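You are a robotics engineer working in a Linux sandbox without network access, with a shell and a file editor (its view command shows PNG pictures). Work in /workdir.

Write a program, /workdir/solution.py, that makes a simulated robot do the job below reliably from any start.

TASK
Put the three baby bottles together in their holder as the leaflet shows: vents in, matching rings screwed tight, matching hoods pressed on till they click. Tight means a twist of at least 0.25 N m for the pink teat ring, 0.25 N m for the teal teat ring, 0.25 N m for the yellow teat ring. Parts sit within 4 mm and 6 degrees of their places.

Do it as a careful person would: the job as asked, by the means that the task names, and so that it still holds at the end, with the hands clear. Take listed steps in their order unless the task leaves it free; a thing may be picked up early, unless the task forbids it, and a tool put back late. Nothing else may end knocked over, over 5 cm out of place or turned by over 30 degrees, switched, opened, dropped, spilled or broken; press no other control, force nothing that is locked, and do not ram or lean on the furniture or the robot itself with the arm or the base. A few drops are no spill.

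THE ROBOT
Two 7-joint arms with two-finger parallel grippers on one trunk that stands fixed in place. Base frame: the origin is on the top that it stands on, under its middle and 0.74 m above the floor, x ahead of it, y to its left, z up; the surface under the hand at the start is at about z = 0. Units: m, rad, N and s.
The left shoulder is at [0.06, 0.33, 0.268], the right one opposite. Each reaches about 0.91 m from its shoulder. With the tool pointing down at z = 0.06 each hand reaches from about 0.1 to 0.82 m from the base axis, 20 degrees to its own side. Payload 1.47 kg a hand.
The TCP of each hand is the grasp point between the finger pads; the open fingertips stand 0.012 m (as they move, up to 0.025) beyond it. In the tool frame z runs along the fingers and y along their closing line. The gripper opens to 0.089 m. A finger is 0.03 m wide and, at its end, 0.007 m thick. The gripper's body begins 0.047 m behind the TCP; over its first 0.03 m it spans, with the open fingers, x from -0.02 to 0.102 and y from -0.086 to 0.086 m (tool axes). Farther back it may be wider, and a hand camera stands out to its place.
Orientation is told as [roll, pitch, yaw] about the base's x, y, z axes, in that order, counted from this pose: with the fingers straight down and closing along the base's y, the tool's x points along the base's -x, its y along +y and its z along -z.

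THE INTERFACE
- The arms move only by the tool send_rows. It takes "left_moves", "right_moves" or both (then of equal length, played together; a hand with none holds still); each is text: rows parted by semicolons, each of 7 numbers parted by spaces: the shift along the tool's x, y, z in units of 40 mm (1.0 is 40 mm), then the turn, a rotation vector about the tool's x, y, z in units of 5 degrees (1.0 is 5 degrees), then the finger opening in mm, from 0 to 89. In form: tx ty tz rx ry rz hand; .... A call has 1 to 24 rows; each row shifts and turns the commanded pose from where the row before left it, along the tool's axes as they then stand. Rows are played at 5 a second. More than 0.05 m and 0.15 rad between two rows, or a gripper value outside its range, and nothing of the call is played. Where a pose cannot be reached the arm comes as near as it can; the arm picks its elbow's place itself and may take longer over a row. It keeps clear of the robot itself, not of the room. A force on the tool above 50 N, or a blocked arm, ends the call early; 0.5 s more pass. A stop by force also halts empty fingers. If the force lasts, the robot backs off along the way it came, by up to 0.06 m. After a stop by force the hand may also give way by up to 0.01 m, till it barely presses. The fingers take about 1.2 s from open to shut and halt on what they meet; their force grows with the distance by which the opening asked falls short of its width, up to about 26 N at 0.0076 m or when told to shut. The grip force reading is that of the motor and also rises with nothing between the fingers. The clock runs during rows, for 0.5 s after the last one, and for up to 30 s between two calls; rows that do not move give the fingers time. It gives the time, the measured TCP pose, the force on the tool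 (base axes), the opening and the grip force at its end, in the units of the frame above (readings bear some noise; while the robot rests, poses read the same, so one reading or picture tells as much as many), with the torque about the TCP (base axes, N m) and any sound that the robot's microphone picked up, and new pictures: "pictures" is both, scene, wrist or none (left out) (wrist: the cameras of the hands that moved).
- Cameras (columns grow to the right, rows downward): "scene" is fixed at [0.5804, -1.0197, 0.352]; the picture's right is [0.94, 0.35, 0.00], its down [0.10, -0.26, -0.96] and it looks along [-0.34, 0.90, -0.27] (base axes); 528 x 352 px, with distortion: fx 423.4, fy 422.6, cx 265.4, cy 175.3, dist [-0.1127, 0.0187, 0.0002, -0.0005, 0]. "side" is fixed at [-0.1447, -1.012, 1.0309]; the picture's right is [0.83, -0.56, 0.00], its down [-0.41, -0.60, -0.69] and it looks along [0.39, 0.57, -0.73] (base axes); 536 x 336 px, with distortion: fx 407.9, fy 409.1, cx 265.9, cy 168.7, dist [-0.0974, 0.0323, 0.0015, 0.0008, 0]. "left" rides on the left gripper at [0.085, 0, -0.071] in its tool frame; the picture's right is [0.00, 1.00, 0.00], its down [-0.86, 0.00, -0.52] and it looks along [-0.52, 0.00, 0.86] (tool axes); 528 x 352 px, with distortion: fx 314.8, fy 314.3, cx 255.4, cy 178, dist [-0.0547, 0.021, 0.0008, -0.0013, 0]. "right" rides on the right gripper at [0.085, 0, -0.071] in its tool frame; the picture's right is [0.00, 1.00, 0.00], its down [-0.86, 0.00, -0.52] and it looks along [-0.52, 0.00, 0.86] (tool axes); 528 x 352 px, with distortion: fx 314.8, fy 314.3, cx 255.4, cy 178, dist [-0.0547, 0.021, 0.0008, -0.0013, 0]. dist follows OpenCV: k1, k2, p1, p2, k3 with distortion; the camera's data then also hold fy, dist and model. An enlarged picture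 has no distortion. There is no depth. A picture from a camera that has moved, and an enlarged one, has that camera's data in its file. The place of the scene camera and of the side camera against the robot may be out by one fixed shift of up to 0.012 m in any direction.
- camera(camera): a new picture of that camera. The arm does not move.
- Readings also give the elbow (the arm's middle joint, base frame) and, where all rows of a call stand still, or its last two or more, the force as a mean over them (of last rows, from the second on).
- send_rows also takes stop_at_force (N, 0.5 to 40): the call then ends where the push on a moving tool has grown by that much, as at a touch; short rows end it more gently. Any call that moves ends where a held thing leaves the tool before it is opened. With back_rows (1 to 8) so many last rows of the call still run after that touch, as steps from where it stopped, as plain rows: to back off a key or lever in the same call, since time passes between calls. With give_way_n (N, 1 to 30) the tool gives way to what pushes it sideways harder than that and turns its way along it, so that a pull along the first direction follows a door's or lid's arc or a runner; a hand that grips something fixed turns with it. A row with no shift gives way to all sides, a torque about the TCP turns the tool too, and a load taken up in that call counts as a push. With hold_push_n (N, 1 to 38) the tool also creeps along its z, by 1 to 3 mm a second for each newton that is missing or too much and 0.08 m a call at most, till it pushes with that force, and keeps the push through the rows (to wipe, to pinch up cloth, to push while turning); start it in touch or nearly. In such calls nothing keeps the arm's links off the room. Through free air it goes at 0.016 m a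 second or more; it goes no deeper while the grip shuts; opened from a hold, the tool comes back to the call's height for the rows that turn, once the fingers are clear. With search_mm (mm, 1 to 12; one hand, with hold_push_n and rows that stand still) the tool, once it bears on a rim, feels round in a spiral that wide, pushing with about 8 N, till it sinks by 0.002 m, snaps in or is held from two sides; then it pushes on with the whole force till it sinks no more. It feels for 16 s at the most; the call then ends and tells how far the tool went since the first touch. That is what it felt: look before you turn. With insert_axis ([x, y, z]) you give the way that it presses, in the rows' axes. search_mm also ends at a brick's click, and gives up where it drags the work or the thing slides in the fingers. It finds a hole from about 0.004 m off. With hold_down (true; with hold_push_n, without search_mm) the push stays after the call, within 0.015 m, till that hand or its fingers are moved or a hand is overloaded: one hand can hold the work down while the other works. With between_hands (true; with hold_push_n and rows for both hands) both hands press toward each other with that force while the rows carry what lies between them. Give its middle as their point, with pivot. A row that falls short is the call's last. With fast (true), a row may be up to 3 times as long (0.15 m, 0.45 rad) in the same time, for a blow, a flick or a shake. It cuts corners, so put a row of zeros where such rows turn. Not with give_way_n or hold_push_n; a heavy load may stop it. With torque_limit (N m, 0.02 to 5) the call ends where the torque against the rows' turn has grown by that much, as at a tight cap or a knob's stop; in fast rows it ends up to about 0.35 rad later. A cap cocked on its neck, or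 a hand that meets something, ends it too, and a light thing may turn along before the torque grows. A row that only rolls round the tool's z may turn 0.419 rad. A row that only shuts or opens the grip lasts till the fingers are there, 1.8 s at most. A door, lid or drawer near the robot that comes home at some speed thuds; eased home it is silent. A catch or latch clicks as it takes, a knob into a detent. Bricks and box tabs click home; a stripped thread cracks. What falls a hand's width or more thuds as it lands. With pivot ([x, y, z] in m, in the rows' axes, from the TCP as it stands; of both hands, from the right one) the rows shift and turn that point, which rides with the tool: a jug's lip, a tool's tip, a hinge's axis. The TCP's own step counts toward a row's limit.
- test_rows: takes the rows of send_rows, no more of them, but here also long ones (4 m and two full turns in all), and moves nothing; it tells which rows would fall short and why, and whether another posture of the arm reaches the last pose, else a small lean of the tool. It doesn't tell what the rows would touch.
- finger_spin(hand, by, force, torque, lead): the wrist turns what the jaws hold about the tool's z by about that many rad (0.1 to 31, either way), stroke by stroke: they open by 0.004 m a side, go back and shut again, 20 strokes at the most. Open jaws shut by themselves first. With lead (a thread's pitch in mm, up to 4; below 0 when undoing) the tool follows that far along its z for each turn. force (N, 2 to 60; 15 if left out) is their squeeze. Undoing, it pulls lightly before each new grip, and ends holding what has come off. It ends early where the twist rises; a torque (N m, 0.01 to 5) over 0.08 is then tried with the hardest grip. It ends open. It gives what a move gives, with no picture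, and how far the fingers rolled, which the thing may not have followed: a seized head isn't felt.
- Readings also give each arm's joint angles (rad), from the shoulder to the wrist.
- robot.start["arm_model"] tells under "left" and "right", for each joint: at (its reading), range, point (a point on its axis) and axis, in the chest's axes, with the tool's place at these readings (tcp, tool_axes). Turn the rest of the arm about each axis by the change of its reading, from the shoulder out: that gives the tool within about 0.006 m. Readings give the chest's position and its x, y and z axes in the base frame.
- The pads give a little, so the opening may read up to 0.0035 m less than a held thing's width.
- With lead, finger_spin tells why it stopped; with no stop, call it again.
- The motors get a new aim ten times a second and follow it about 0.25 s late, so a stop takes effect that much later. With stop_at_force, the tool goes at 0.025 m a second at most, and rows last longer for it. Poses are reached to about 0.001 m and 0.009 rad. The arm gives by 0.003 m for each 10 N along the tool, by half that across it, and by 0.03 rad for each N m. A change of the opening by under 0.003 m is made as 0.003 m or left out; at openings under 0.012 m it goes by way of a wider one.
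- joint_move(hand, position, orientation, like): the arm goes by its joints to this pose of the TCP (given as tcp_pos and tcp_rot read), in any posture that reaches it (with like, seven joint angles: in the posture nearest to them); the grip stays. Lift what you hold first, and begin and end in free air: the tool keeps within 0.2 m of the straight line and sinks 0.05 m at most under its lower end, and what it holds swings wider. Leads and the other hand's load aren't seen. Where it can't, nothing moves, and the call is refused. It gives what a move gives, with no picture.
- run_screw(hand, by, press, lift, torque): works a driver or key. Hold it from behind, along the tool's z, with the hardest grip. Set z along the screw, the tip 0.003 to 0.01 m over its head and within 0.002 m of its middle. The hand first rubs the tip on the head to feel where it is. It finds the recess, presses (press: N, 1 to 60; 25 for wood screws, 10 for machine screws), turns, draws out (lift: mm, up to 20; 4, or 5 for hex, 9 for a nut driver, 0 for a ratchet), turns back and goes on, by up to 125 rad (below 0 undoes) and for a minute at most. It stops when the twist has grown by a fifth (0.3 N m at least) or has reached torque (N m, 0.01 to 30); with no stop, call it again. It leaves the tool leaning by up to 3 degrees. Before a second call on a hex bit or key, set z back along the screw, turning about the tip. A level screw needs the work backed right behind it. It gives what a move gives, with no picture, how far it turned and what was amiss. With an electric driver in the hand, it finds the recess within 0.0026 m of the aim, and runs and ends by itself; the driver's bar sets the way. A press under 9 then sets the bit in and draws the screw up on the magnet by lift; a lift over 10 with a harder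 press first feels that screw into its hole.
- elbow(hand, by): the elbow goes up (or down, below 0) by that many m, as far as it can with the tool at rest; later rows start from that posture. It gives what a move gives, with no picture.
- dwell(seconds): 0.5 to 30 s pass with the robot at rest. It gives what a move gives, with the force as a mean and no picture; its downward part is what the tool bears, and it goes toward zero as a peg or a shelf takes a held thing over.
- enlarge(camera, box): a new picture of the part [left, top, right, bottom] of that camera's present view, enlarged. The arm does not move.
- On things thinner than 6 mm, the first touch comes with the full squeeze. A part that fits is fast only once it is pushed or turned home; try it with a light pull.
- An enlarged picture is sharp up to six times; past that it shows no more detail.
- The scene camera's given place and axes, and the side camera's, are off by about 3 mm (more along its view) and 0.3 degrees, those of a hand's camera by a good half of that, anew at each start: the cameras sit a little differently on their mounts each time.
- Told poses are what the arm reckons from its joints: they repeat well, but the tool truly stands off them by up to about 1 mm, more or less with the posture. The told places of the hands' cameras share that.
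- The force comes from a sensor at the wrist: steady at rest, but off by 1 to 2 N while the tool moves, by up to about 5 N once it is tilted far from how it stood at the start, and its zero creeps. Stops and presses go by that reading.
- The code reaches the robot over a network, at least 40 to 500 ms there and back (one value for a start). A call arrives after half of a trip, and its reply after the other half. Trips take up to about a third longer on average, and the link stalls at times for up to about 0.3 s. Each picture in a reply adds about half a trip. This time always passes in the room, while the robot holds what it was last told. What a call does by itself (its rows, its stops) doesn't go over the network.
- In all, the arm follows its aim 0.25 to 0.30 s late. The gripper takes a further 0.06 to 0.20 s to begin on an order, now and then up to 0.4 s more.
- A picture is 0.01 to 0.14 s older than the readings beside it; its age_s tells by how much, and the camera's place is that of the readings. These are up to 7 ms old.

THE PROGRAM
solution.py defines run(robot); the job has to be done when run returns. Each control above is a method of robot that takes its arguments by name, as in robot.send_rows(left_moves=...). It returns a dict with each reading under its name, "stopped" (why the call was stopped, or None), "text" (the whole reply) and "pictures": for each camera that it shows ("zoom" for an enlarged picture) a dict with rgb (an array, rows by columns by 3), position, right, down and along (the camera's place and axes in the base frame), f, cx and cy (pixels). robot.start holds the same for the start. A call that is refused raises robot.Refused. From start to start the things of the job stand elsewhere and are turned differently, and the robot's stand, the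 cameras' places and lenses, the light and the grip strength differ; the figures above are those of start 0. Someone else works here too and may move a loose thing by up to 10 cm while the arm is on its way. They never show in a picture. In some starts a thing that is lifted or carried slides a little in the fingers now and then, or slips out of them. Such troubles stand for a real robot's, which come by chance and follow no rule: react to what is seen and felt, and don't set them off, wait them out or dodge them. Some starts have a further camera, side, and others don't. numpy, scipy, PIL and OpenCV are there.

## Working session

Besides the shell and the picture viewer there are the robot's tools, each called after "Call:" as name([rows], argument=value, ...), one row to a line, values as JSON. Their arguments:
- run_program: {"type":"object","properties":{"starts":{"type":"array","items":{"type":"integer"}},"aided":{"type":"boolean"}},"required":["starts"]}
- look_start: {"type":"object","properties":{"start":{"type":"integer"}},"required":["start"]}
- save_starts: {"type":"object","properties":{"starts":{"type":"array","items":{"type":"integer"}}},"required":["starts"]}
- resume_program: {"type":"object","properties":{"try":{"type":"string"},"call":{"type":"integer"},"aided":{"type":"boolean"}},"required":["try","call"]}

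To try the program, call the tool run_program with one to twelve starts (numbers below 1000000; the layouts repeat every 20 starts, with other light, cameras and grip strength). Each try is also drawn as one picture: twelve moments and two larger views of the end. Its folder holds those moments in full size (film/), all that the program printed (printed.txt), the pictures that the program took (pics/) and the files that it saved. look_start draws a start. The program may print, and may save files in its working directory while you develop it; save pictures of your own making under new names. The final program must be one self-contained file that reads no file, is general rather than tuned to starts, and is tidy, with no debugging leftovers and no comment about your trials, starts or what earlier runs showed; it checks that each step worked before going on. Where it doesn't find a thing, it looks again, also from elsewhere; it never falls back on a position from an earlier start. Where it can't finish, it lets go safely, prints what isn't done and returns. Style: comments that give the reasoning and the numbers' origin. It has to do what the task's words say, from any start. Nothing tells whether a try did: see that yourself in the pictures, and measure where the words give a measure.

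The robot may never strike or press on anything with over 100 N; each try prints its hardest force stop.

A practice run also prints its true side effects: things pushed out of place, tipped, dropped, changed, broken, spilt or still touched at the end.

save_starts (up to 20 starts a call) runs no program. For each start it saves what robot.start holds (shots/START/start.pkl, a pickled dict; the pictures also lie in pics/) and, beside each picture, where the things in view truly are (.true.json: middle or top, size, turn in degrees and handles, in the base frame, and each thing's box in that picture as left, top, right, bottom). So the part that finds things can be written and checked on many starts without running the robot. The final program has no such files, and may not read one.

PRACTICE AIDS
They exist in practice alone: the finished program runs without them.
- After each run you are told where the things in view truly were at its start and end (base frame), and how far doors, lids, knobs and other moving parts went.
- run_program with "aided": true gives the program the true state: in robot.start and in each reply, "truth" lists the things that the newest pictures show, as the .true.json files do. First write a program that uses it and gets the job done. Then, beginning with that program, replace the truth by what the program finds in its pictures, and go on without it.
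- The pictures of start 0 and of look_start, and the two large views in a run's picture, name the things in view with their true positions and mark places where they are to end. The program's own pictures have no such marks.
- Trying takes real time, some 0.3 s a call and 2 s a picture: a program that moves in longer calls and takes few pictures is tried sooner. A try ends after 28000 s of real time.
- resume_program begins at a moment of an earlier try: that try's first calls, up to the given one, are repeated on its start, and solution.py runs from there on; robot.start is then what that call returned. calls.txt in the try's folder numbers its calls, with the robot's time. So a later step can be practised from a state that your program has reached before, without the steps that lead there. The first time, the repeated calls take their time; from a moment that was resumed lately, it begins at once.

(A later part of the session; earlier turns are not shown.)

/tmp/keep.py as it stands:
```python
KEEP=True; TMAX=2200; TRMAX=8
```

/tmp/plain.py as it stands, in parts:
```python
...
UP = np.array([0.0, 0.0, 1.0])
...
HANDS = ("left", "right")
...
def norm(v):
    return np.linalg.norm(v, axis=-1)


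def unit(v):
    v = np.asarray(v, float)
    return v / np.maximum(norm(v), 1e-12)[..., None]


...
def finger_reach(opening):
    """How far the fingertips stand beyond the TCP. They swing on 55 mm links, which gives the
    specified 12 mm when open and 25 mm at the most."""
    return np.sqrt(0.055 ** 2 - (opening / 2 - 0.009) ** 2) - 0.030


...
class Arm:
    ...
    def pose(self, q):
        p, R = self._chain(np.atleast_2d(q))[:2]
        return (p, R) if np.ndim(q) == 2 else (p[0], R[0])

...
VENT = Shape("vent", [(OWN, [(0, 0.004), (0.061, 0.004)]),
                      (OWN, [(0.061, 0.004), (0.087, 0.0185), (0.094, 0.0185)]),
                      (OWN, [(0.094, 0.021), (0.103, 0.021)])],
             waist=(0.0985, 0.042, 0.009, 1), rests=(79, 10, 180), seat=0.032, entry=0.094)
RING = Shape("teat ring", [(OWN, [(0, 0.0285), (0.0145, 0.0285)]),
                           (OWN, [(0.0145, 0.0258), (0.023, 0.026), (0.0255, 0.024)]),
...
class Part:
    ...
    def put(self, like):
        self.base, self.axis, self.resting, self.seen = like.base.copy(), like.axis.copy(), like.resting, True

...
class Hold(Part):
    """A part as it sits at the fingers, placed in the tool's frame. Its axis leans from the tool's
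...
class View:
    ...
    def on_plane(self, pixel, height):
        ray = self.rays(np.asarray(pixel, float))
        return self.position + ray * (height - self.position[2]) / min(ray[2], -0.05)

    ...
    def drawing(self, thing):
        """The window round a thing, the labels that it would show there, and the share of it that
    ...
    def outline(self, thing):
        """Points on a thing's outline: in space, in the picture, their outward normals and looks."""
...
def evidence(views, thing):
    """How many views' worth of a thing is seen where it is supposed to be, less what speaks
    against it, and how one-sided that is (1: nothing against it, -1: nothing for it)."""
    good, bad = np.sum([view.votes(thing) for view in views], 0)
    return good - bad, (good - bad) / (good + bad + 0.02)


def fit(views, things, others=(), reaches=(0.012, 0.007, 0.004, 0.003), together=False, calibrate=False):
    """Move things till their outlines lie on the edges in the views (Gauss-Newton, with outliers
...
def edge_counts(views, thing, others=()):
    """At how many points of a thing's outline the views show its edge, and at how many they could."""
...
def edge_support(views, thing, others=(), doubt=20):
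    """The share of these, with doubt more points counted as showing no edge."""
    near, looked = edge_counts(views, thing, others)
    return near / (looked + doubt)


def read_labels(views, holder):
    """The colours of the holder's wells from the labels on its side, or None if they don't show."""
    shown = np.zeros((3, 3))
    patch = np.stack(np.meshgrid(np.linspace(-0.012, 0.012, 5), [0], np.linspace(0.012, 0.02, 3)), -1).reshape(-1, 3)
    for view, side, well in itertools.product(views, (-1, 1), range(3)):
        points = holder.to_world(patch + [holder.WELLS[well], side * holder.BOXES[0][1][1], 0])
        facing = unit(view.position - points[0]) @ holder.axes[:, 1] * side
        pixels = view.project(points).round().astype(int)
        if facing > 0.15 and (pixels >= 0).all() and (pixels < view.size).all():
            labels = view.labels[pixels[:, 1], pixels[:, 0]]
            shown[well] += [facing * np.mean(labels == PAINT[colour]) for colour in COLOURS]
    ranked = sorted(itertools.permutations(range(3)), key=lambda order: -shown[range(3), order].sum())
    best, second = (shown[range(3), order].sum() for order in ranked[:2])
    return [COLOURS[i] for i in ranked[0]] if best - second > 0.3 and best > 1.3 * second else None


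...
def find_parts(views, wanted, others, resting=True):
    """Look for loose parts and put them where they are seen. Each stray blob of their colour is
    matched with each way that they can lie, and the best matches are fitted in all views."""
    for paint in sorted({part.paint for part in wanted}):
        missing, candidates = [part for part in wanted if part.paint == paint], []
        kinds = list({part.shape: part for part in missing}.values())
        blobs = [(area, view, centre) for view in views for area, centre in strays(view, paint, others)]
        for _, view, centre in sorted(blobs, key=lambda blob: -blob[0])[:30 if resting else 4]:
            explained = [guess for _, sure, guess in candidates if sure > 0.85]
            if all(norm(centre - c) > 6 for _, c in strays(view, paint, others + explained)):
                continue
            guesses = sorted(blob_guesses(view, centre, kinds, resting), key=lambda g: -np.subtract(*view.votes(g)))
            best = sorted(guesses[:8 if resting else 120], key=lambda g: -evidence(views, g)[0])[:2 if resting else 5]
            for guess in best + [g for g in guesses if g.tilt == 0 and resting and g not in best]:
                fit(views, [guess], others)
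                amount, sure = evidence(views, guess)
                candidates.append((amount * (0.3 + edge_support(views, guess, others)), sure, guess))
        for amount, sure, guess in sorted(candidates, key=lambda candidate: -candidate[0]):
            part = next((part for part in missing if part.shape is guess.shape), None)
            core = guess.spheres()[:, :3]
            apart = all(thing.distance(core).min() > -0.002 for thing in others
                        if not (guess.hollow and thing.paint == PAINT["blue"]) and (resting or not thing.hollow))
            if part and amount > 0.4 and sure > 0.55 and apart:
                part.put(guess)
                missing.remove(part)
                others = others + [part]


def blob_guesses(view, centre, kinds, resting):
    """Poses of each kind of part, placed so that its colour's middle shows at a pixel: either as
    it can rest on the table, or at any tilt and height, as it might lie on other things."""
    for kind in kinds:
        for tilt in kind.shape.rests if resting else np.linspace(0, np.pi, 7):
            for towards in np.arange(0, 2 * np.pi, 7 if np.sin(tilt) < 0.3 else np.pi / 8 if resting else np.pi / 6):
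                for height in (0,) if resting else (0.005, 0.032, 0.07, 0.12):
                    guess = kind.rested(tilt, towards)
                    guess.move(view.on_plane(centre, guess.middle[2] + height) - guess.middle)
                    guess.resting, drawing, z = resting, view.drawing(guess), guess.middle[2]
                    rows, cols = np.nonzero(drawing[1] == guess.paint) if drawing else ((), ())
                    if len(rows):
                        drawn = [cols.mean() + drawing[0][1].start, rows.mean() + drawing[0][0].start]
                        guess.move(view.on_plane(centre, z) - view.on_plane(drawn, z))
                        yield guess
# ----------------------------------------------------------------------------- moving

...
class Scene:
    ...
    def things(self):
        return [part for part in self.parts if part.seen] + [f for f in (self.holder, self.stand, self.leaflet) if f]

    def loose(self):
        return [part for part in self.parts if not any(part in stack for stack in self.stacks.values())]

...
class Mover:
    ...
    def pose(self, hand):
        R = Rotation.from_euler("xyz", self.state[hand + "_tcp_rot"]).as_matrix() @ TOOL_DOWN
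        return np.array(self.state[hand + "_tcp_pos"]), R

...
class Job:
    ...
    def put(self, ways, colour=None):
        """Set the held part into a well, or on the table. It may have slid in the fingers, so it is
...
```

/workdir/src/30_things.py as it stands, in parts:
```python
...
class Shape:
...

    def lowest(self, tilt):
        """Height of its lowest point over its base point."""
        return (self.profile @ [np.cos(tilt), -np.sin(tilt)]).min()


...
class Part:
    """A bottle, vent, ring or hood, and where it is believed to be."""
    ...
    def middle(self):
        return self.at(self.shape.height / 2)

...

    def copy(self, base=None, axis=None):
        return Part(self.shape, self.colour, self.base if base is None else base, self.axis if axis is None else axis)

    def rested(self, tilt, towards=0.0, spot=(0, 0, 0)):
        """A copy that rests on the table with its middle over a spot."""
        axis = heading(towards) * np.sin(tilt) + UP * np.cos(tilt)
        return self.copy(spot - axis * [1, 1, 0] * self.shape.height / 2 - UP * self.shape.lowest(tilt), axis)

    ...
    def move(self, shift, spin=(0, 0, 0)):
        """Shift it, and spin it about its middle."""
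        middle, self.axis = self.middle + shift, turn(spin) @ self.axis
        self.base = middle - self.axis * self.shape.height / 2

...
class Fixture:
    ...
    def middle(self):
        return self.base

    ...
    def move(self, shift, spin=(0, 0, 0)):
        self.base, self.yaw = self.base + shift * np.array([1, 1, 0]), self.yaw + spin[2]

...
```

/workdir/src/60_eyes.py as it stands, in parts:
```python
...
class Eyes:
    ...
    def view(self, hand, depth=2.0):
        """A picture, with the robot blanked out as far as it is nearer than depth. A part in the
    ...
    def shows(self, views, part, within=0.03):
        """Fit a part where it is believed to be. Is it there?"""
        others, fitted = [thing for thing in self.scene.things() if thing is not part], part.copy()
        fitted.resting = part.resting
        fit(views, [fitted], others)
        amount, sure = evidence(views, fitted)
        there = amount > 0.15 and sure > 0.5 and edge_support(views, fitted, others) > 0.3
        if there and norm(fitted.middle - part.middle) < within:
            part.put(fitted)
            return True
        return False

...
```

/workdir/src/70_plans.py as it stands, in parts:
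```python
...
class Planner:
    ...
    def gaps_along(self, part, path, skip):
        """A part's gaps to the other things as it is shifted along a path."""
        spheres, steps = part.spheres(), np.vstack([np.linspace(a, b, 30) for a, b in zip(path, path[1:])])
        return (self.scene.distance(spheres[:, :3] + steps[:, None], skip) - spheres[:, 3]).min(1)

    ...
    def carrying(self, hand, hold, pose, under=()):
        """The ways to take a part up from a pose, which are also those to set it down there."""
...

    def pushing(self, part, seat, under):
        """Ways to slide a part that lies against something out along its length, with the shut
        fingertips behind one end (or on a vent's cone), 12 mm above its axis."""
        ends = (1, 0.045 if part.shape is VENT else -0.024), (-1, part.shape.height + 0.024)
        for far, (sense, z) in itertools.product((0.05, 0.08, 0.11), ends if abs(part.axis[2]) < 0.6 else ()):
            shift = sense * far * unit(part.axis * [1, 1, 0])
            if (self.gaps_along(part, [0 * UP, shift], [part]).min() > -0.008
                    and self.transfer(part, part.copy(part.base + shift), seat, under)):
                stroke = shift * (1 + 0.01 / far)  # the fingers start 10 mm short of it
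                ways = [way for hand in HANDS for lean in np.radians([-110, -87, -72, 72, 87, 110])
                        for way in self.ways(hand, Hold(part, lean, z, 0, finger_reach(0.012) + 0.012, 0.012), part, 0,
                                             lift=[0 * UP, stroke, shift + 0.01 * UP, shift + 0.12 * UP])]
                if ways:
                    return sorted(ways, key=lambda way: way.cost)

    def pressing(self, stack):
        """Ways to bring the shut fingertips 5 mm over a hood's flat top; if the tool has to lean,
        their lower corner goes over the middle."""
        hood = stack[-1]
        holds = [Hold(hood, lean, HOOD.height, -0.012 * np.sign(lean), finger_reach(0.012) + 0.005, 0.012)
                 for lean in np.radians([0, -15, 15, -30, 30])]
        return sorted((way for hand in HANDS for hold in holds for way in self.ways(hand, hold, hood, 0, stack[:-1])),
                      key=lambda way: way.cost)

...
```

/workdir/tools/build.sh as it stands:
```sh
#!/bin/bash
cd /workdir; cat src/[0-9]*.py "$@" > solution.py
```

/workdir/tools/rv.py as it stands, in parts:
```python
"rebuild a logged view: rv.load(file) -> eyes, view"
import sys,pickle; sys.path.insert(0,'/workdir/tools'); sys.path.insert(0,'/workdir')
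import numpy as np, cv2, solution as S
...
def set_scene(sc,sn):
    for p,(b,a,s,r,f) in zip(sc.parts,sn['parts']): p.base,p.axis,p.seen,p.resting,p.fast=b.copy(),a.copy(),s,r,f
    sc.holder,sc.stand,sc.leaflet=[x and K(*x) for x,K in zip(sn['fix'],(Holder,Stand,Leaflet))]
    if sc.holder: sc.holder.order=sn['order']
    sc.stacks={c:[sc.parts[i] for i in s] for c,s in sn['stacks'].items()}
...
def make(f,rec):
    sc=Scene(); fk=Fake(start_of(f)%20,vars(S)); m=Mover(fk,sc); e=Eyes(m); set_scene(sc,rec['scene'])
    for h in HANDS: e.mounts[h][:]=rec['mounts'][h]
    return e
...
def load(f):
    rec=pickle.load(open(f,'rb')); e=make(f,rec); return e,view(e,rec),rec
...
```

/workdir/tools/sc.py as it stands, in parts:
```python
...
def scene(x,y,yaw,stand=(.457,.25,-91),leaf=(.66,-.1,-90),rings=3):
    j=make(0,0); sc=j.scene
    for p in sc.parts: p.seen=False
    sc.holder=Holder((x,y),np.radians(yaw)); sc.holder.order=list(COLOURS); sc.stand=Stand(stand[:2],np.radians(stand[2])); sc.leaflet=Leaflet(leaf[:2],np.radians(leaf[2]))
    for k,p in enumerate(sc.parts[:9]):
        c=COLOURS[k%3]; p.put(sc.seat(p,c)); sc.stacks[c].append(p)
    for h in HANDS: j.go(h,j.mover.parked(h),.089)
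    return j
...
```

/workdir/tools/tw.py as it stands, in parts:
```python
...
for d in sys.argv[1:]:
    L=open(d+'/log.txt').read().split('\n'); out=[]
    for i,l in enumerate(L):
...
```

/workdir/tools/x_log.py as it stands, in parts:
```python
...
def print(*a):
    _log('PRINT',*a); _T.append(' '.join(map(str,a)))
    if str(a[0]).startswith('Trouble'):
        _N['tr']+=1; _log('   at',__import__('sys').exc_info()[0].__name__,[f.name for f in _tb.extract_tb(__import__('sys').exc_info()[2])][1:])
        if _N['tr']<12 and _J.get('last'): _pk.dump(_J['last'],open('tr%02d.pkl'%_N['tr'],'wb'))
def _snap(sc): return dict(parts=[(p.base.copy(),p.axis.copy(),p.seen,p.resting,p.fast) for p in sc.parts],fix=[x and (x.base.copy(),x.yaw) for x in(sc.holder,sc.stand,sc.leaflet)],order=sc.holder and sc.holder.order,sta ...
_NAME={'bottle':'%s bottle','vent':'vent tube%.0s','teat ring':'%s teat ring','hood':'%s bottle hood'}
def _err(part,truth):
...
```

```bash
cd /workdir; cat > /tmp/e1.py <<'EOF'
import sys; sys.path.insert(0,'/tmp'); from ed1 import sub
sub('40_vision.py','''def read_labels(views, holder):''','''def match(views, part, others):
    """How well a part's pose explains the views, by its colours and by its outline."""
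    return evidence(views, part)[0] * (0.3 + edge_support(views, part, others))


def best_rest(views, part, others):
    """A squat part shows much the same outline in several of its rests, and a fit stays with the
    one that it began with. Gives the pose about its middle that matches best, which is the part
    itself unless another is better by a tenth; by a quarter, if it leans on something."""
    best, most = part, 1.1 * match(views, part, others)
    for _ in range(2):
        guesses = [part.rested(tilt, towards, best.middle * [1, 1, 0]) for tilt, towards in part.shape.postures()]
        guesses.sort(key=lambda guess: -evidence(views, guess)[0])
        for guess in guesses[:10] + [guess.copy(resting=False) for guess in (best, *guesses[:3])]:
            fit(views, [guess], others)
            amount = match(views, guess, others) / (1 if guess.resting else 1.15)
            if amount > most and norm(guess.middle - part.middle) < 0.03:
                best, most = guess, amount
        if best is part:
            break
    return best


def read_labels(views, holder):''')
sub('30_things.py','''    def lowest(self, tilt):''','''    def postures(self, tilts=None, count=16):
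        """(tilt, towards) for each of its rests, or of these tilts, at so many headings."""
        return [(tilt, towards) for tilt in (self.rests if tilts is None else tilts)
                for towards in np.arange(count if np.sin(tilt) > 0.3 else 1) * 2 * np.pi / count]

    def lowest(self, tilt):''')
sub('30_things.py','''    def copy(self, base=None, axis=None):
        return Part(self.shape, self.colour, self.base if base is None else base, self.axis if axis is None else axis)
''','''    def copy(self, base=None, axis=None, resting=True):
        part = Part(self.shape, self.colour, self.base if base is None else base, self.axis if axis is None else axis)
        part.resting = resting
        return part
''')
sub('60_eyes.py','''part.copy()
        fitted.resting = part.resting
''','''part.copy(resting=part.resting)
''')
sub('40_vision.py','''        for tilt in kind.shape.rests if resting else np.linspace(0, np.pi, 7):
            for towards in np.arange(0, 2 * np.pi, 7 if np.sin(tilt) < 0.3 else np.pi / 8 if resting else np.pi / 6):
                for height in (0,) if resting else (0.005, 0.032, 0.07, 0.12):
                    guess = kind.rested(tilt, towards)
                    guess.move(view.on_plane(centre, guess.middle[2] + height) - guess.middle)
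                    guess.resting, drawing, z = resting, view.drawing(guess), guess.middle[2]
                    rows, cols = np.nonzero(drawing[1] == guess.paint) if drawing else ((), ())
                    if len(rows):
                        drawn = [cols.mean() + drawing[0][1].start, rows.mean() + drawing[0][0].start]
                        guess.move(view.on_plane(centre, z) - view.on_plane(drawn, z))
                        yield guess
''','''        for tilt, towards in kind.shape.postures() if resting else kind.shape.postures(np.linspace(0, np.pi, 7), 12):
            for height in (0,) if resting else (0.005, 0.032, 0.07, 0.12):
                guess = kind.rested(tilt, towards)
                guess.move(view.on_plane(centre, guess.middle[2] + height) - guess.middle)
                guess.resting, drawing, z = resting, view.drawing(guess), guess.middle[2]
                rows, cols = np.nonzero(drawing[1] == guess.paint) if drawing else ((), ())
                if len(rows):
                    drawn = [cols.mean() + drawing[0][1].start, rows.mean() + drawing[0][0].start]
                    guess.move(view.on_plane(centre, z) - view.on_plane(drawn, z))
                    yield guess
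''')
sub('40_vision.py','''                amount, sure = evidence(views, guess)
                candidates.append((amount * (0.3 + edge_support(views, guess, others)), sure, guess))
''','''                candidates.append((match(views, guess, others), evidence(views, guess)[1], guess))
''')
EOF
python3 /tmp/e1.py; tools/build.sh; cp solution.py /tmp/plain.py
cat > /tmp/t1.py <<'EOF'
import sys,time; sys.path.insert(0,'/workdir/tools')
from rv import *
f='/workdir/runs/031_start1/sv04.pkl'; D=pickle.load(open(f,'rb'))
e=make(f,D['views'][0]); V=[view(e,r) for r in D['views']]; set_scene(e.scene,D['post'])
truth=[t for r in D['views'] for t in r['reply'].get('truth') or()]
for p in e.scene.loose():
    if not p.seen: continue
    others=[t for t in e.scene.things() if t is not p]
    t0=time.process_time(); b=best_rest(V,p,others)
    print(p,p.middle,np.degrees(p.tilt).round(),'m %.2f'%match(V,p,others),edge_counts(V,p,others),'->',b is p,b.middle,np.degrees(b.tilt).round(),np.degrees(np.arctan2(b.axis[1],b.axis[0])).round(),b.resting,'m %.2f'%match(V,b,others),edge_counts(V,b,others),'%.1fs'%(time.process_time()-t0))
print({(t['name'],tuple(t['centre']),t['tilt']) for t in truth if 'teal bottle hood' in t['name']})
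for n in (74,75,76,77,78,79,87,88):
    e,v,rec=load('/workdir/runs/031_start1/v%03d.pkl'%n); p=e.scene.parts[10]; others=[t for t in e.scene.things() if t is not p]
    q=p.copy(); fit([v],[q],others); b=best_rest([v],q,others)
    T=[t for t in rec['reply'].get('truth') or() if 'teal bottle hood' in t['name']]
    print(n,q.middle,np.degrees(q.tilt).round(),'m %.2f'%match([v],q,others),edge_counts([v],q,others),'->',b.middle,np.degrees(b.tilt).round(),np.degrees(np.arctan2(b.axis[1],b.axis[0])).round(),b.resting,'m %.2f'%match([v],b,others),edge_counts([v],b,others),T and (T[0]['centre'],T[0]['tilt']))
EOF
OMP_NUM_THREADS=1 python3 /tmp/t1.py
```

```text
teal hood [ 0.5458 -0.0432  0.0275] 90.0 m 1.15 (np.int64(56), np.int64(87)) -> True [ 0.5458 -0.0432  0.0275] 90.0 176.0 True m 1.15 (np.int64(56), np.int64(87)) 0.7s
yellow hood [ 0.4333 -0.2277  0.0257] 0.0 m 5.09 (np.int64(202), np.int64(221)) -> True [ 0.4333 -0.2277  0.0257] 0.0 -29.0 True m 5.09 (np.int64(202), np.int64(221)) 1.0s
{('teal bottle hood', (0.551, -0.054, 0.026), 112)}
74 [ 0.546  -0.0469  0.0272] 88.0 m 0.60 (np.int64(59), np.int64(89)) -> [ 0.546  -0.0469  0.0272] 88.0 173.0 True m 0.60 (np.int64(59), np.int64(89)) ([0.551, -0.054, 0.026], 112)
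75 [ 0.547  -0.0486  0.0255] 90.0 m 0.63 (np.int64(84), np.int64(129)) -> [ 0.5506 -0.0534  0.0249] 113.0 -83.0 True m 1.00 (np.int64(129), np.int64(129)) ([0.551, -0.054, 0.026], 112)
76 [ 0.551  -0.0463  0.026 ] 88.0 m 0.58 (np.int64(56), np.int64(88)) -> [ 0.5564 -0.0526  0.0264] 114.0 -82.0 True m 0.94 (np.int64(89), np.int64(89)) ([0.556, -0.053, 0.026], 112)
77 [ 0.5512 -0.0477  0.0242] 86.0 m 0.64 (np.int64(83), np.int64(129)) -> [ 0.5563 -0.0525  0.0246] 113.0 -81.0 True m 0.99 (np.int64(130), np.int64(131)) ([0.556, -0.053, 0.026], 112)
78 [ 0.5546 -0.0486  0.0178] 88.0 m 0.52 (np.int64(53), np.int64(97)) -> [ 0.5561 -0.0565  0.0272] 110.0 -84.0 True m 1.01 (np.int64(99), np.int64(99)) ([0.557, -0.056, 0.026], 110)
79 [ 0.5553 -0.0467  0.0167] 94.0 m 0.47 (np.int64(62), np.int64(95)) -> [ 0.5565 -0.0548  0.026 ] 112.0 -86.0 True m 0.97 (np.int64(99), np.int64(99)) ([0.557, -0.056, 0.026], 110)
87 [ 0.5548 -0.0475  0.018 ] 93.0 m 0.50 (np.int64(62), np.int64(90)) -> [ 0.5569 -0.0549  0.0266] 112.0 -85.0 True m 0.88 (np.int64(90), np.int64(94)) ([0.557, -0.056, 0.026], 110)
88 [ 0.5536 -0.0479  0.0177] 94.0 m 0.45 (np.int64(65), np.int64(123)) -> [ 0.5568 -0.055   0.0239] 112.0 -85.0 True m 0.87 (np.int64(114), np.int64(128)) ([0.557, -0.056, 0.026], 110)
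```

```bash
cd /workdir; cat > /tmp/e2.py <<'EOF'
import sys; sys.path.insert(0,'/tmp'); from ed1 import sub
s=open('/workdir/src/40_vision.py').read()
a=s.index('def best_rest'); b=s.index('def read_labels')
s=s[:a]+'''def best_rest(views, part, others):
    """A squat part shows much the same outline in several of its rests, and a fit stays with the
    one that it began with. Gives the pose about its middle that matches best, which is the part
    itself unless another is better by a tenth; by a quarter, if it leans on something."""
    best, most = part, 1.1 * match(views, part, others)
    for posture in [*part.shape.postures(), None]:
        guess = part.rested(*posture, part.middle * [1, 1, 0]) if posture else best.copy(resting=False)
        fit(views, [guess], others, reaches=(0.014, 0.011, 0.008, 0.006, 0.004, 0.003))
        amount = match(views, guess, others) / (1 if guess.resting else 1.15)
        if amount > most and norm(guess.middle - part.middle) < 0.03:
            best, most = guess, amount
    return best


'''+s[b:]
open('/workdir/src/40_vision.py','w').write(s)
EOF
python3 /tmp/e2.py; tools/build.sh; cp solution.py /tmp/plain.py; OMP_NUM_THREADS=1 python3 /tmp/t1.py
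```

```text
teal hood [ 0.5458 -0.0432  0.0275] 90.0 m 1.15 (np.int64(56), np.int64(87)) -> False [ 0.5507 -0.0541  0.0268] 111.0 -82.0 True m 1.56 (np.int64(82), np.int64(86)) 2.0s
yellow hood [ 0.4333 -0.2277  0.0257] 0.0 m 5.09 (np.int64(202), np.int64(221)) -> True [ 0.4333 -0.2277  0.0257] 0.0 -29.0 True m 5.09 (np.int64(202), np.int64(221)) 2.9s
{('teal bottle hood', (0.551, -0.054, 0.026), 112)}
74 [ 0.546  -0.0469  0.0272] 88.0 m 0.60 (np.int64(59), np.int64(89)) -> [ 0.551  -0.0533  0.0274] 113.0 -82.0 True m 0.93 (np.int64(90), np.int64(90)) ([0.551, -0.054, 0.026], 112)
75 [ 0.547  -0.0486  0.0255] 90.0 m 0.63 (np.int64(84), np.int64(129)) -> [ 0.5506 -0.0535  0.0248] 113.0 -82.0 True m 1.00 (np.int64(129), np.int64(129)) ([0.551, -0.054, 0.026], 112)
76 [ 0.551  -0.0463  0.026 ] 88.0 m 0.58 (np.int64(56), np.int64(88)) -> [ 0.5564 -0.0526  0.0264] 114.0 -82.0 True m 0.94 (np.int64(89), np.int64(89)) ([0.556, -0.053, 0.026], 112)
77 [ 0.5512 -0.0477  0.0242] 86.0 m 0.64 (np.int64(83), np.int64(129)) -> [ 0.5562 -0.0525  0.0247] 113.0 -80.0 True m 0.99 (np.int64(130), np.int64(131)) ([0.556, -0.053, 0.026], 112)
78 [ 0.5546 -0.0486  0.0178] 88.0 m 0.52 (np.int64(53), np.int64(97)) -> [ 0.554  -0.0551  0.0307] 103.0 -88.0 True m 1.02 (np.int64(100), np.int64(100)) ([0.557, -0.056, 0.026], 110)
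79 [ 0.5553 -0.0467  0.0167] 94.0 m 0.47 (np.int64(62), np.int64(95)) -> [ 0.5565 -0.0547  0.0263] 111.0 -85.0 True m 0.97 (np.int64(99), np.int64(99)) ([0.557, -0.056, 0.026], 110)
87 [ 0.5548 -0.0475  0.018 ] 93.0 m 0.50 (np.int64(62), np.int64(90)) -> [ 0.5569 -0.0549  0.0268] 112.0 -85.0 True m 0.88 (np.int64(90), np.int64(94)) ([0.557, -0.056, 0.026], 110)
88 [ 0.5536 -0.0479  0.0177] 94.0 m 0.45 (np.int64(65), np.int64(123)) -> [ 0.5568 -0.0551  0.0243] 112.0 -85.0 True m 0.86 (np.int64(114), np.int64(128)) ([0.557, -0.056, 0.026], 110)
```

```bash
cd /workdir; cat > /tmp/e3.py <<'EOF'
import sys; sys.path.insert(0,'/tmp'); from ed1 import sub
s=open('/workdir/src/40_vision.py').read()
a=s.index('def best_rest'); b=s.index('def read_labels')
s=s[:a]+'''def best_rest(views, part, others):
    """A squat part shows much the same outline in several of its rests, and a fit stays with the
    one that it began with. So where a sixth of the outline is amiss, all of them are tried. Another
    pose has to match better by a fifth; by more, if it has to lean on something."""
    near, looked = edge_counts(views, part, others)
    best, most = part, 1.2 * match(views, part, others)
    for posture in [*part.shape.postures(), None] if near < 0.84 * looked else ():
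        guess = part.rested(*posture, part.middle * [1, 1, 0]) if posture else best.copy(resting=False)
        fit(views, [guess], others, reaches=(0.014, 0.011, 0.008, 0.006, 0.004, 0.003))
        amount = match(views, guess, others) / (1 if guess.resting else 1.15)
        if amount > max(most, 0) and norm(guess.middle - part.middle) < 0.03:
            best, most = guess, amount
    return best


'''+s[b:]
open('/workdir/src/40_vision.py','w').write(s)
sub('40_vision.py','''                part.put(guess)
''','''                part.put(best_rest(views, guess, others))
''')
sub('60_eyes.py','''        fit(views, [fitted], others)
        amount, sure''','''        fit(views, [fitted], others)
        fitted = best_rest(views, fitted, others)
        amount, sure''')
EOF
python3 /tmp/e3.py; tools/build.sh; cp solution.py /tmp/plain.py
cat > /tmp/t2.py <<'EOF'
import sys,time,re,glob; sys.path.insert(0,'/workdir/tools')
from rv import *
NAME={'bottle':'%s bottle','vent':'vent tube%.0s','teat ring':'%s teat ring','hood':'%s bottle hood'}
N=Counter()
for d in sorted(glob.glob('/workdir/runs/03[01]_start*')):
    try: L=open(d+'/log.txt').read()
    except: continue
    for n,name,mv in re.findall(r'look (\d+) (\w+ (?:bottle|vent|teat ring|hood)) moved \[(.*?)\]',L):
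        try: rec=pickle.load(open(d+'/v%03d.pkl'%int(n),'rb'))
        except: continue
        if rec['load']: continue
        e=make(d+'/',rec); sc=e.scene; p0,R0=None,None
        c=[p for p in sc.loose() if p.seen and str(p)==name]
        if not c: continue
        v=view(e,rec); tcp=e.mover.pose(rec['hand'])[0]
        p=min(c,key=lambda p:norm((p.middle-tcp)[:2]))
        if norm((p.middle-tcp)[:2])>0.15: continue
        others=[t for t in sc.things() if t is not p]
        q=p.copy(resting=p.resting); fit([v],[q],others); nl=edge_counts([v],q,others); b=best_rest([v],q,others)
        N['all']+=1; N['tried']+=nl[0]<.84*nl[1]
        if b is not q:
            T=[t for t in rec['reply'].get('truth') or() if t['name']==NAME[p.shape.name]%p.colour]; T=T and min(T,key=lambda t:norm(p.middle-t['centre']))
            print(d[-12:],n,name,q.middle,np.degrees(q.tilt).round(),'m %.2f'%match([v],q,others),'%d/%d'%nl,'->',b.middle,np.degrees(b.tilt).round(),b.resting,'m %.2f'%match([v],b,others),'%d/%d'%edge_counts([v],b,others),'ev %.2f %.2f'%evidence([v],b),T and (T['centre'],T['tilt']))
print(N)
EOF
OMP_NUM_THREADS=1 python3 /tmp/t2.py
```

```text
s/031_start1 74 teal hood [ 0.546  -0.0469  0.0272] 88.0 m 0.60 59/89 -> [ 0.551  -0.0533  0.0274] 113.0 True m 0.93 90/90 ev 0.83 0.94 ([0.551, -0.054, 0.026], 112)
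s/031_start1 75 teal hood [ 0.547  -0.0486  0.0255] 90.0 m 0.63 84/129 -> [ 0.5506 -0.0535  0.0248] 113.0 True m 1.00 129/129 ev 0.86 0.93 ([0.551, -0.054, 0.026], 112)
s/031_start1 76 teal hood [ 0.551  -0.0463  0.026 ] 88.0 m 0.58 56/88 -> [ 0.5564 -0.0526  0.0264] 114.0 True m 0.94 89/89 ev 0.84 0.95 ([0.556, -0.053, 0.026], 112)
s/031_start1 77 teal hood [ 0.5512 -0.0477  0.0242] 86.0 m 0.64 83/129 -> [ 0.5562 -0.0525  0.0247] 113.0 True m 0.99 130/131 ev 0.85 0.92 ([0.556, -0.053, 0.026], 112)
s/031_start1 78 teal hood [ 0.5546 -0.0486  0.0178] 88.0 m 0.52 53/97 -> [ 0.554  -0.0551  0.0307] 103.0 True m 1.02 100/100 ev 0.90 0.95 ([0.557, -0.056, 0.026], 110)
s/031_start1 79 teal hood [ 0.5553 -0.0467  0.0167] 94.0 m 0.47 62/95 -> [ 0.5565 -0.0547  0.0263] 111.0 True m 0.97 99/99 ev 0.85 0.95 ([0.557, -0.056, 0.026], 110)
s/031_start1 87 teal hood [ 0.5548 -0.0475  0.018 ] 93.0 m 0.50 62/90 -> [ 0.5569 -0.0549  0.0268] 112.0 True m 0.88 90/94 ev 0.81 0.91 ([0.557, -0.056, 0.026], 110)
s/031_start1 88 teal hood [ 0.5536 -0.0479  0.0177] 94.0 m 0.45 65/123 -> [ 0.5568 -0.0551  0.0243] 112.0 True m 0.86 114/128 ev 0.80 0.88 ([0.557, -0.056, 0.026], 110)
Counter({'all': 471, 'tried': np.int64(35)})
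```

```bash
cd /workdir; cat tools/pl.py; cat tools/fake.py | head -80; cat tools/top.py
```

```text
"offline test of Job.step on random layouts (kinematics only): pl.py first last [drop probability]"
import sys,time,shutil,importlib,os; sys.path.insert(0,'/workdir/tools'); sys.path.insert(0,'/tmp')
import plain as S
from plain import *
from fake import Fake
class F(Fake):
    def send_rows(s,**a):
        h='left' if 'left_moves' in a else 'right'; s.st=dict(s.st); s.st[h+'_opening']=float(a[h+'_moves'].split()[-1])/1e3; return s.st
def free(sc,part,gap):
    sp=part.spheres(); feet=np.array([[.06,.33,0],[.06,-.33,0]])
    return (sc.distance(sp[:,:3],[part])-sp[:,3]).min()>gap and (norm((sp[:,None,:3]-feet)[...,:2])-sp[:,3:]).min()>.075+gap
def layout(sc,g):
    sc.leaflet=Leaflet((g.uniform(.56,.70),g.uniform(-.24,.14)),np.radians(g.uniform(-96,-84)))
    while 1:
        sc.holder=sc.stand=None
        h=Holder((g.uniform(.13,.39),g.uniform(-.2,.15)),np.radians(g.choice([90,-90])+g.normal()*6 if g.random()<.5 else g.uniform(-180,180)))
        st=Stand((g.uniform(.31,.47),g.uniform(.1,.4)),np.radians(g.uniform(-107,-82)))
        P=np.vstack([p for _,p in h.pieces()]+[h.to_world([[x,y,.01] for x in(-.06,0,.06) for y in(-.04,.04)])])
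        if sc.distance(P).min()>.04 and st.distance(P).min()>.04 and sc.distance(np.vstack([p for _,p in st.pieces()])).min()>.03 and norm((P[:,None]-[[.06,.33,0],[.06,-.33,0]])[...,:2]).min()>.12: break
    sc.holder,sc.stand=h,st; h.order=list(COLOURS)
    for p in sc.parts:
        box={BOTTLE:(.03,.49,-.19,.55),VENT:(.11,.56,-.17,.57)}.get(p.shape,(.07,.58,-.58,.05))
        while 1:
            c=p.rested(p.shape.rests[0],g.uniform(0,7),np.array([g.uniform(*box[:2]),g.uniform(*box[2:]),0]))
            if free(sc,c,.025): p.put(c); break
class J(Job):
    def go(s,h,q,op): s.mover.robot.set(h,q); s.mover.robot.st[h+'_opening']=s.mover.asked[h]=op; s.mover.state=s.mover.robot.st; s.mover.aim[h]=s.mover.pose(h)
    def note(s,k,w): s.o.append('%s%s%d/%.1f'%(k,w.hand[0].upper(),round(np.degrees(w.hold.lean)),w.cost))
    def pick(s,ways):
        w=s.reach(ways); s.note(w.hold.shape.name[0]+':',w); s.go(w.hand,w.q_lifted,w.hold.width); part=w.hold.part; part.seen=False
        if s.g.random()<s.drop:
            for _ in range(999):
                c=part.rested(s.g.choice([r for r in part.shape.rests if not(part.shape is VENT and r<.5)]),s.g.uniform(0,7),(part.middle+(s.scene.holder.base-part.middle)*s.g.random()+s.g.normal(size=3)*.07)*[1,1,0])
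                if free(s.scene,c,-.001) and c.middle[0]>-.05: part.put(c); s.o.append('DROP%d%s'%(np.degrees(c.tilt),c.middle[:2].round(2))); s.troubles.update([s.well]); return
        s.mover.load[w.hand]=w.hold
    def push(s,ways):
        w=s.reach(ways); s.note('PUSH',w); s.go(w.hand,w.q_lifted,w.opening); w.hold.part.base=w.hold.part.base+w.lift[-1]*[1,1,0]; s.troubles.update([s.well])
    def put(s,ways,colour=None):
        w=s.reach(ways,True); s.note('>' if colour else '>TABLE',w); s.mover.load[w.hand]=None; s.go(w.hand,w.q[-1],w.opening); p=w.hold.part
        p.put(s.scene.seat(p,colour) if colour else w.part)
        if colour: s.scene.stacks[colour].append(p); s.troubles[colour]=0
    def screw(s,plans,ring):
        w,L,st=s.take_places(plans); s.o.append('S%.2f'%L); ring.base[2]=RING_HOME
    def click(s,ways,hood): s.reach(ways)
    def make_room(s,pl,w): s.o.append('ROOM(%s)'%w); Job.make_room(s,pl,w)
def make(n,drop):
    j=J(F(n%20,vars(S))); j.mover.robot.st['stopped']=None; j.g=np.random.default_rng(n); j.drop=drop; layout(j.scene,j.g); j.eyes.survey=lambda:None; j.o=[]; j.mishaps=Trouble
    S.print=lambda *a:j.o.append('!'+a[0][9:]); return j
if __name__=='__main__':
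  for n in range(int(sys.argv[1]),int(sys.argv[2])):
    j=make(n,float(sys.argv[3])); t=time.process_time(); j.work(); h=j.scene.holder
    print(n,'OK' if all(j.stage(c)==4 for c in COLOURS) else 'FAIL','%ds'%(time.process_time()-t),h.base[:2].round(2),round(np.degrees(h.yaw)),' '.join(j.o),flush=True)
"kinematic stand-in for the robot: no pictures, no physics"
import pickle,numpy as np,time
from scipy.spatial.transform import Rotation
class Fake:
    class Refused(Exception): pass
    def __init__(s,n,G):
        s.start=pickle.load(open(f'/workdir/shots/{n}/start.pkl','rb')); s.st={k:v for k,v in s.start.items() if k!='pictures'}; s.G=G; s.n=0
        s.arms={h:G['Arm'](s.start['arm_model'][h],np.array(s.start['chest position'])) for h in('left','right')}
    def set(s,h,q):
        p,R=s.arms[h].pose(np.array(q)); s.st=dict(s.st); s.st[h+'_joint angles']=list(q); s.st[h+'_tcp_pos']=p.tolist(); s.st[h+'_tcp_rot']=Rotation.from_matrix(R@s.G['TOOL_DOWN']).as_euler('xyz').tolist(); s.n+=1; return s.st
    def joint_move(s,hand,position,orientation,like): return s.set(hand,like)
    def camera(s,camera): return dict(pictures={camera:None},truth=[dict(name='vent stand',centre=[.42,.15,.05],yaw=-90)])
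"plan view of a scene, and a kinematic job from a logged scene"
import sys; sys.path.insert(0,'/workdir/tools'); sys.path.insert(0,'/tmp')
from pl import *
import pickle
np.set_printoptions(precision=3,suppress=True,linewidth=200)
def set_scene(sc,sn):
    for p,(b,a,s,r,f) in zip(sc.parts,sn['parts']): p.base,p.axis,p.seen,p.resting,p.fast=b.copy(),a.copy(),s,r,f
    sc.holder,sc.stand,sc.leaflet=[x and K(*x) for x,K in zip(sn['fix'],(Holder,Stand,Leaflet))]
    if sc.holder: sc.holder.order=sn['order']
    sc.stacks={c:[sc.parts[i] for i in s] for c,s in sn['stacks'].items()}
def job(sn,n=0):
    j=make(n,0); set_scene(j.scene,sn); return j
COL={5:0,2:(170,170,170),3:(220,220,220),6:(255,100,160),7:(0,200,180),8:(255,210,0),9:(80,150,255)}
def top(sc,K=600):
    im=np.full((int(.95*K),int(1.4*K),3),(60,110,60),np.uint8); px=lambda P:np.column_stack([(.7-P[:,1])*K,(.8-P[:,0])*K])
    for t in sorted(sc.things()+[sc.mast],key=lambda t:isinstance(t,Part)):
        for look,P in t.pieces()[:2 if t is sc.mast else 9]:
            h=cv2.convexHull(px(P).astype(np.int32)); cv2.fillConvexPoly(im,h,COL[look]); cv2.polylines(im,[h],True,(0,0,0))
    for y in(.33,-.33): cv2.circle(im,tuple(px(np.array([[.06,y,0]]))[0].astype(int).tolist()),int(.06*K),(255,255,255),-1)
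    return im
def save(ims,n=2):
    while len(ims)%n: ims.append(ims[0]*0)
    cv2.imwrite('/workdir/out/top.png',np.vstack([np.hstack(ims[i:i+n]) for i in range(0,len(ims),n)])[...,::-1])
```

```bash
cd /workdir; cat > /tmp/e4.py <<'EOF'
import sys; sys.path.insert(0,'/tmp'); from ed1 import sub
s=open('/workdir/src/70_plans.py').read()
a=s.index('    def pushing'); b=s.index('    def pressing')
s=s[:a]+'''    def pushing(self, part, seat, under):
        """Ways to slide a part that lies against something out along its length, with the shut
        fingertips behind one end, 12 mm above its axis. A vent's tip is too low for that."""
        ends = [(-1, part.shape.height + 0.024), (1, -0.024)][:1 if part.shape is VENT else 2]
        for far, (sense, z) in itertools.product((0.04, 0.07, 0.11, 0.16), ends if abs(part.axis[2]) < 0.6 else ()):
            shift = sense * far * unit(part.axis * [1, 1, 0])
            moved = part.copy(part.base + shift)
            if self.gaps_along(part, [0 * UP, shift], [part]).min() > -0.008 and any(
                    self.carrying(hand, hold(part, lean), moved) for hand in HANDS
                    for hold in (Hold.by_waist, Hold.by_tube)[:1 + (part.shape is VENT)]
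                    for lean in np.radians([-87, -72, 72, 87])):
                stroke = shift * (1 + 0.01 / far)  # the fingers start 10 mm short of it
                ways = [way for hand in HANDS for lean in np.radians([-110, -87, -72, 72, 87, 110])
                        for way in self.ways(hand, Hold(part, lean, z, 0, finger_reach(0.012) + 0.012, 0.012), part, 0,
                                             lift=[0 * UP, stroke, shift + 0.01 * UP, shift + 0.12 * UP])]
                if ways:
                    return sorted(ways, key=lambda way: way.cost)

'''+s[b:]
open('/workdir/src/70_plans.py','w').write(s)
EOF
python3 /tmp/e4.py; tools/build.sh; cp solution.py /tmp/plain.py
export OMP_NUM_THREADS=1
(timeout 3000 python3 tools/pl.py 100 150 0.15 > /tmp/plB.txt 2>&1 &) ; (timeout 3000 python3 tools/pl.py 0 58 0 > /tmp/plA.txt 2>&1 &); sleep 560; wc -l /tmp/plA.txt /tmp/plB.txt; grep -h FAIL /tmp/plA.txt /tmp/plB.txt | cut -c1-600
```

```text
   17 /tmp/plA.txt
   14 /tmp/plB.txt
   31 total
110 FAIL 30s [ 0.26 -0.12] -155 b:L-15/0.2 DROP0[0.34 0.13] b:L0/0.1 >L0/0.1 b:L0/0.1 >L0/0.1 b:L0/0.1 DROP90[0.52 0.3 ] b:L-40/1.1 >L-40/0.8 v:R-60/0.7 >R-60/1.2 v:L-40/0.7 >L-40/0.6 v:L-50/0.7 >L-50/1.0 t:R0/0.1 DROP0[ 0.51 -0.32] t:R0/0.0 >R0/0.0 S2.00 t:L0/0.2 >L0/0.1 S2.00 t:R0/0.1 DROP119[ 0.2  -0.05] t:R110/1.3 DROP119[ 0.13 -0.09] ROOM(yellow teat ring) !the yellow teat ring can't be reached. ROOM(yellow teat ring) !the yellow teat ring can't be reached. ROOM(yellow teat ring) !the yellow teat ring can't be reached. ROOM(yellow teat ring) !the yellow teat ring can't be reached. ROOM(ye
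```

```bash
cd /workdir; tools/build.sh tools/x_log.py /tmp/keep.py; rm -rf /tmp/src_032; cp -r src /tmp/src_032; df -h /workdir | tail -1; du -sh runs
```

```text
/dev/vda        252G  4.8G   77G   6% /
3.1G	runs
```

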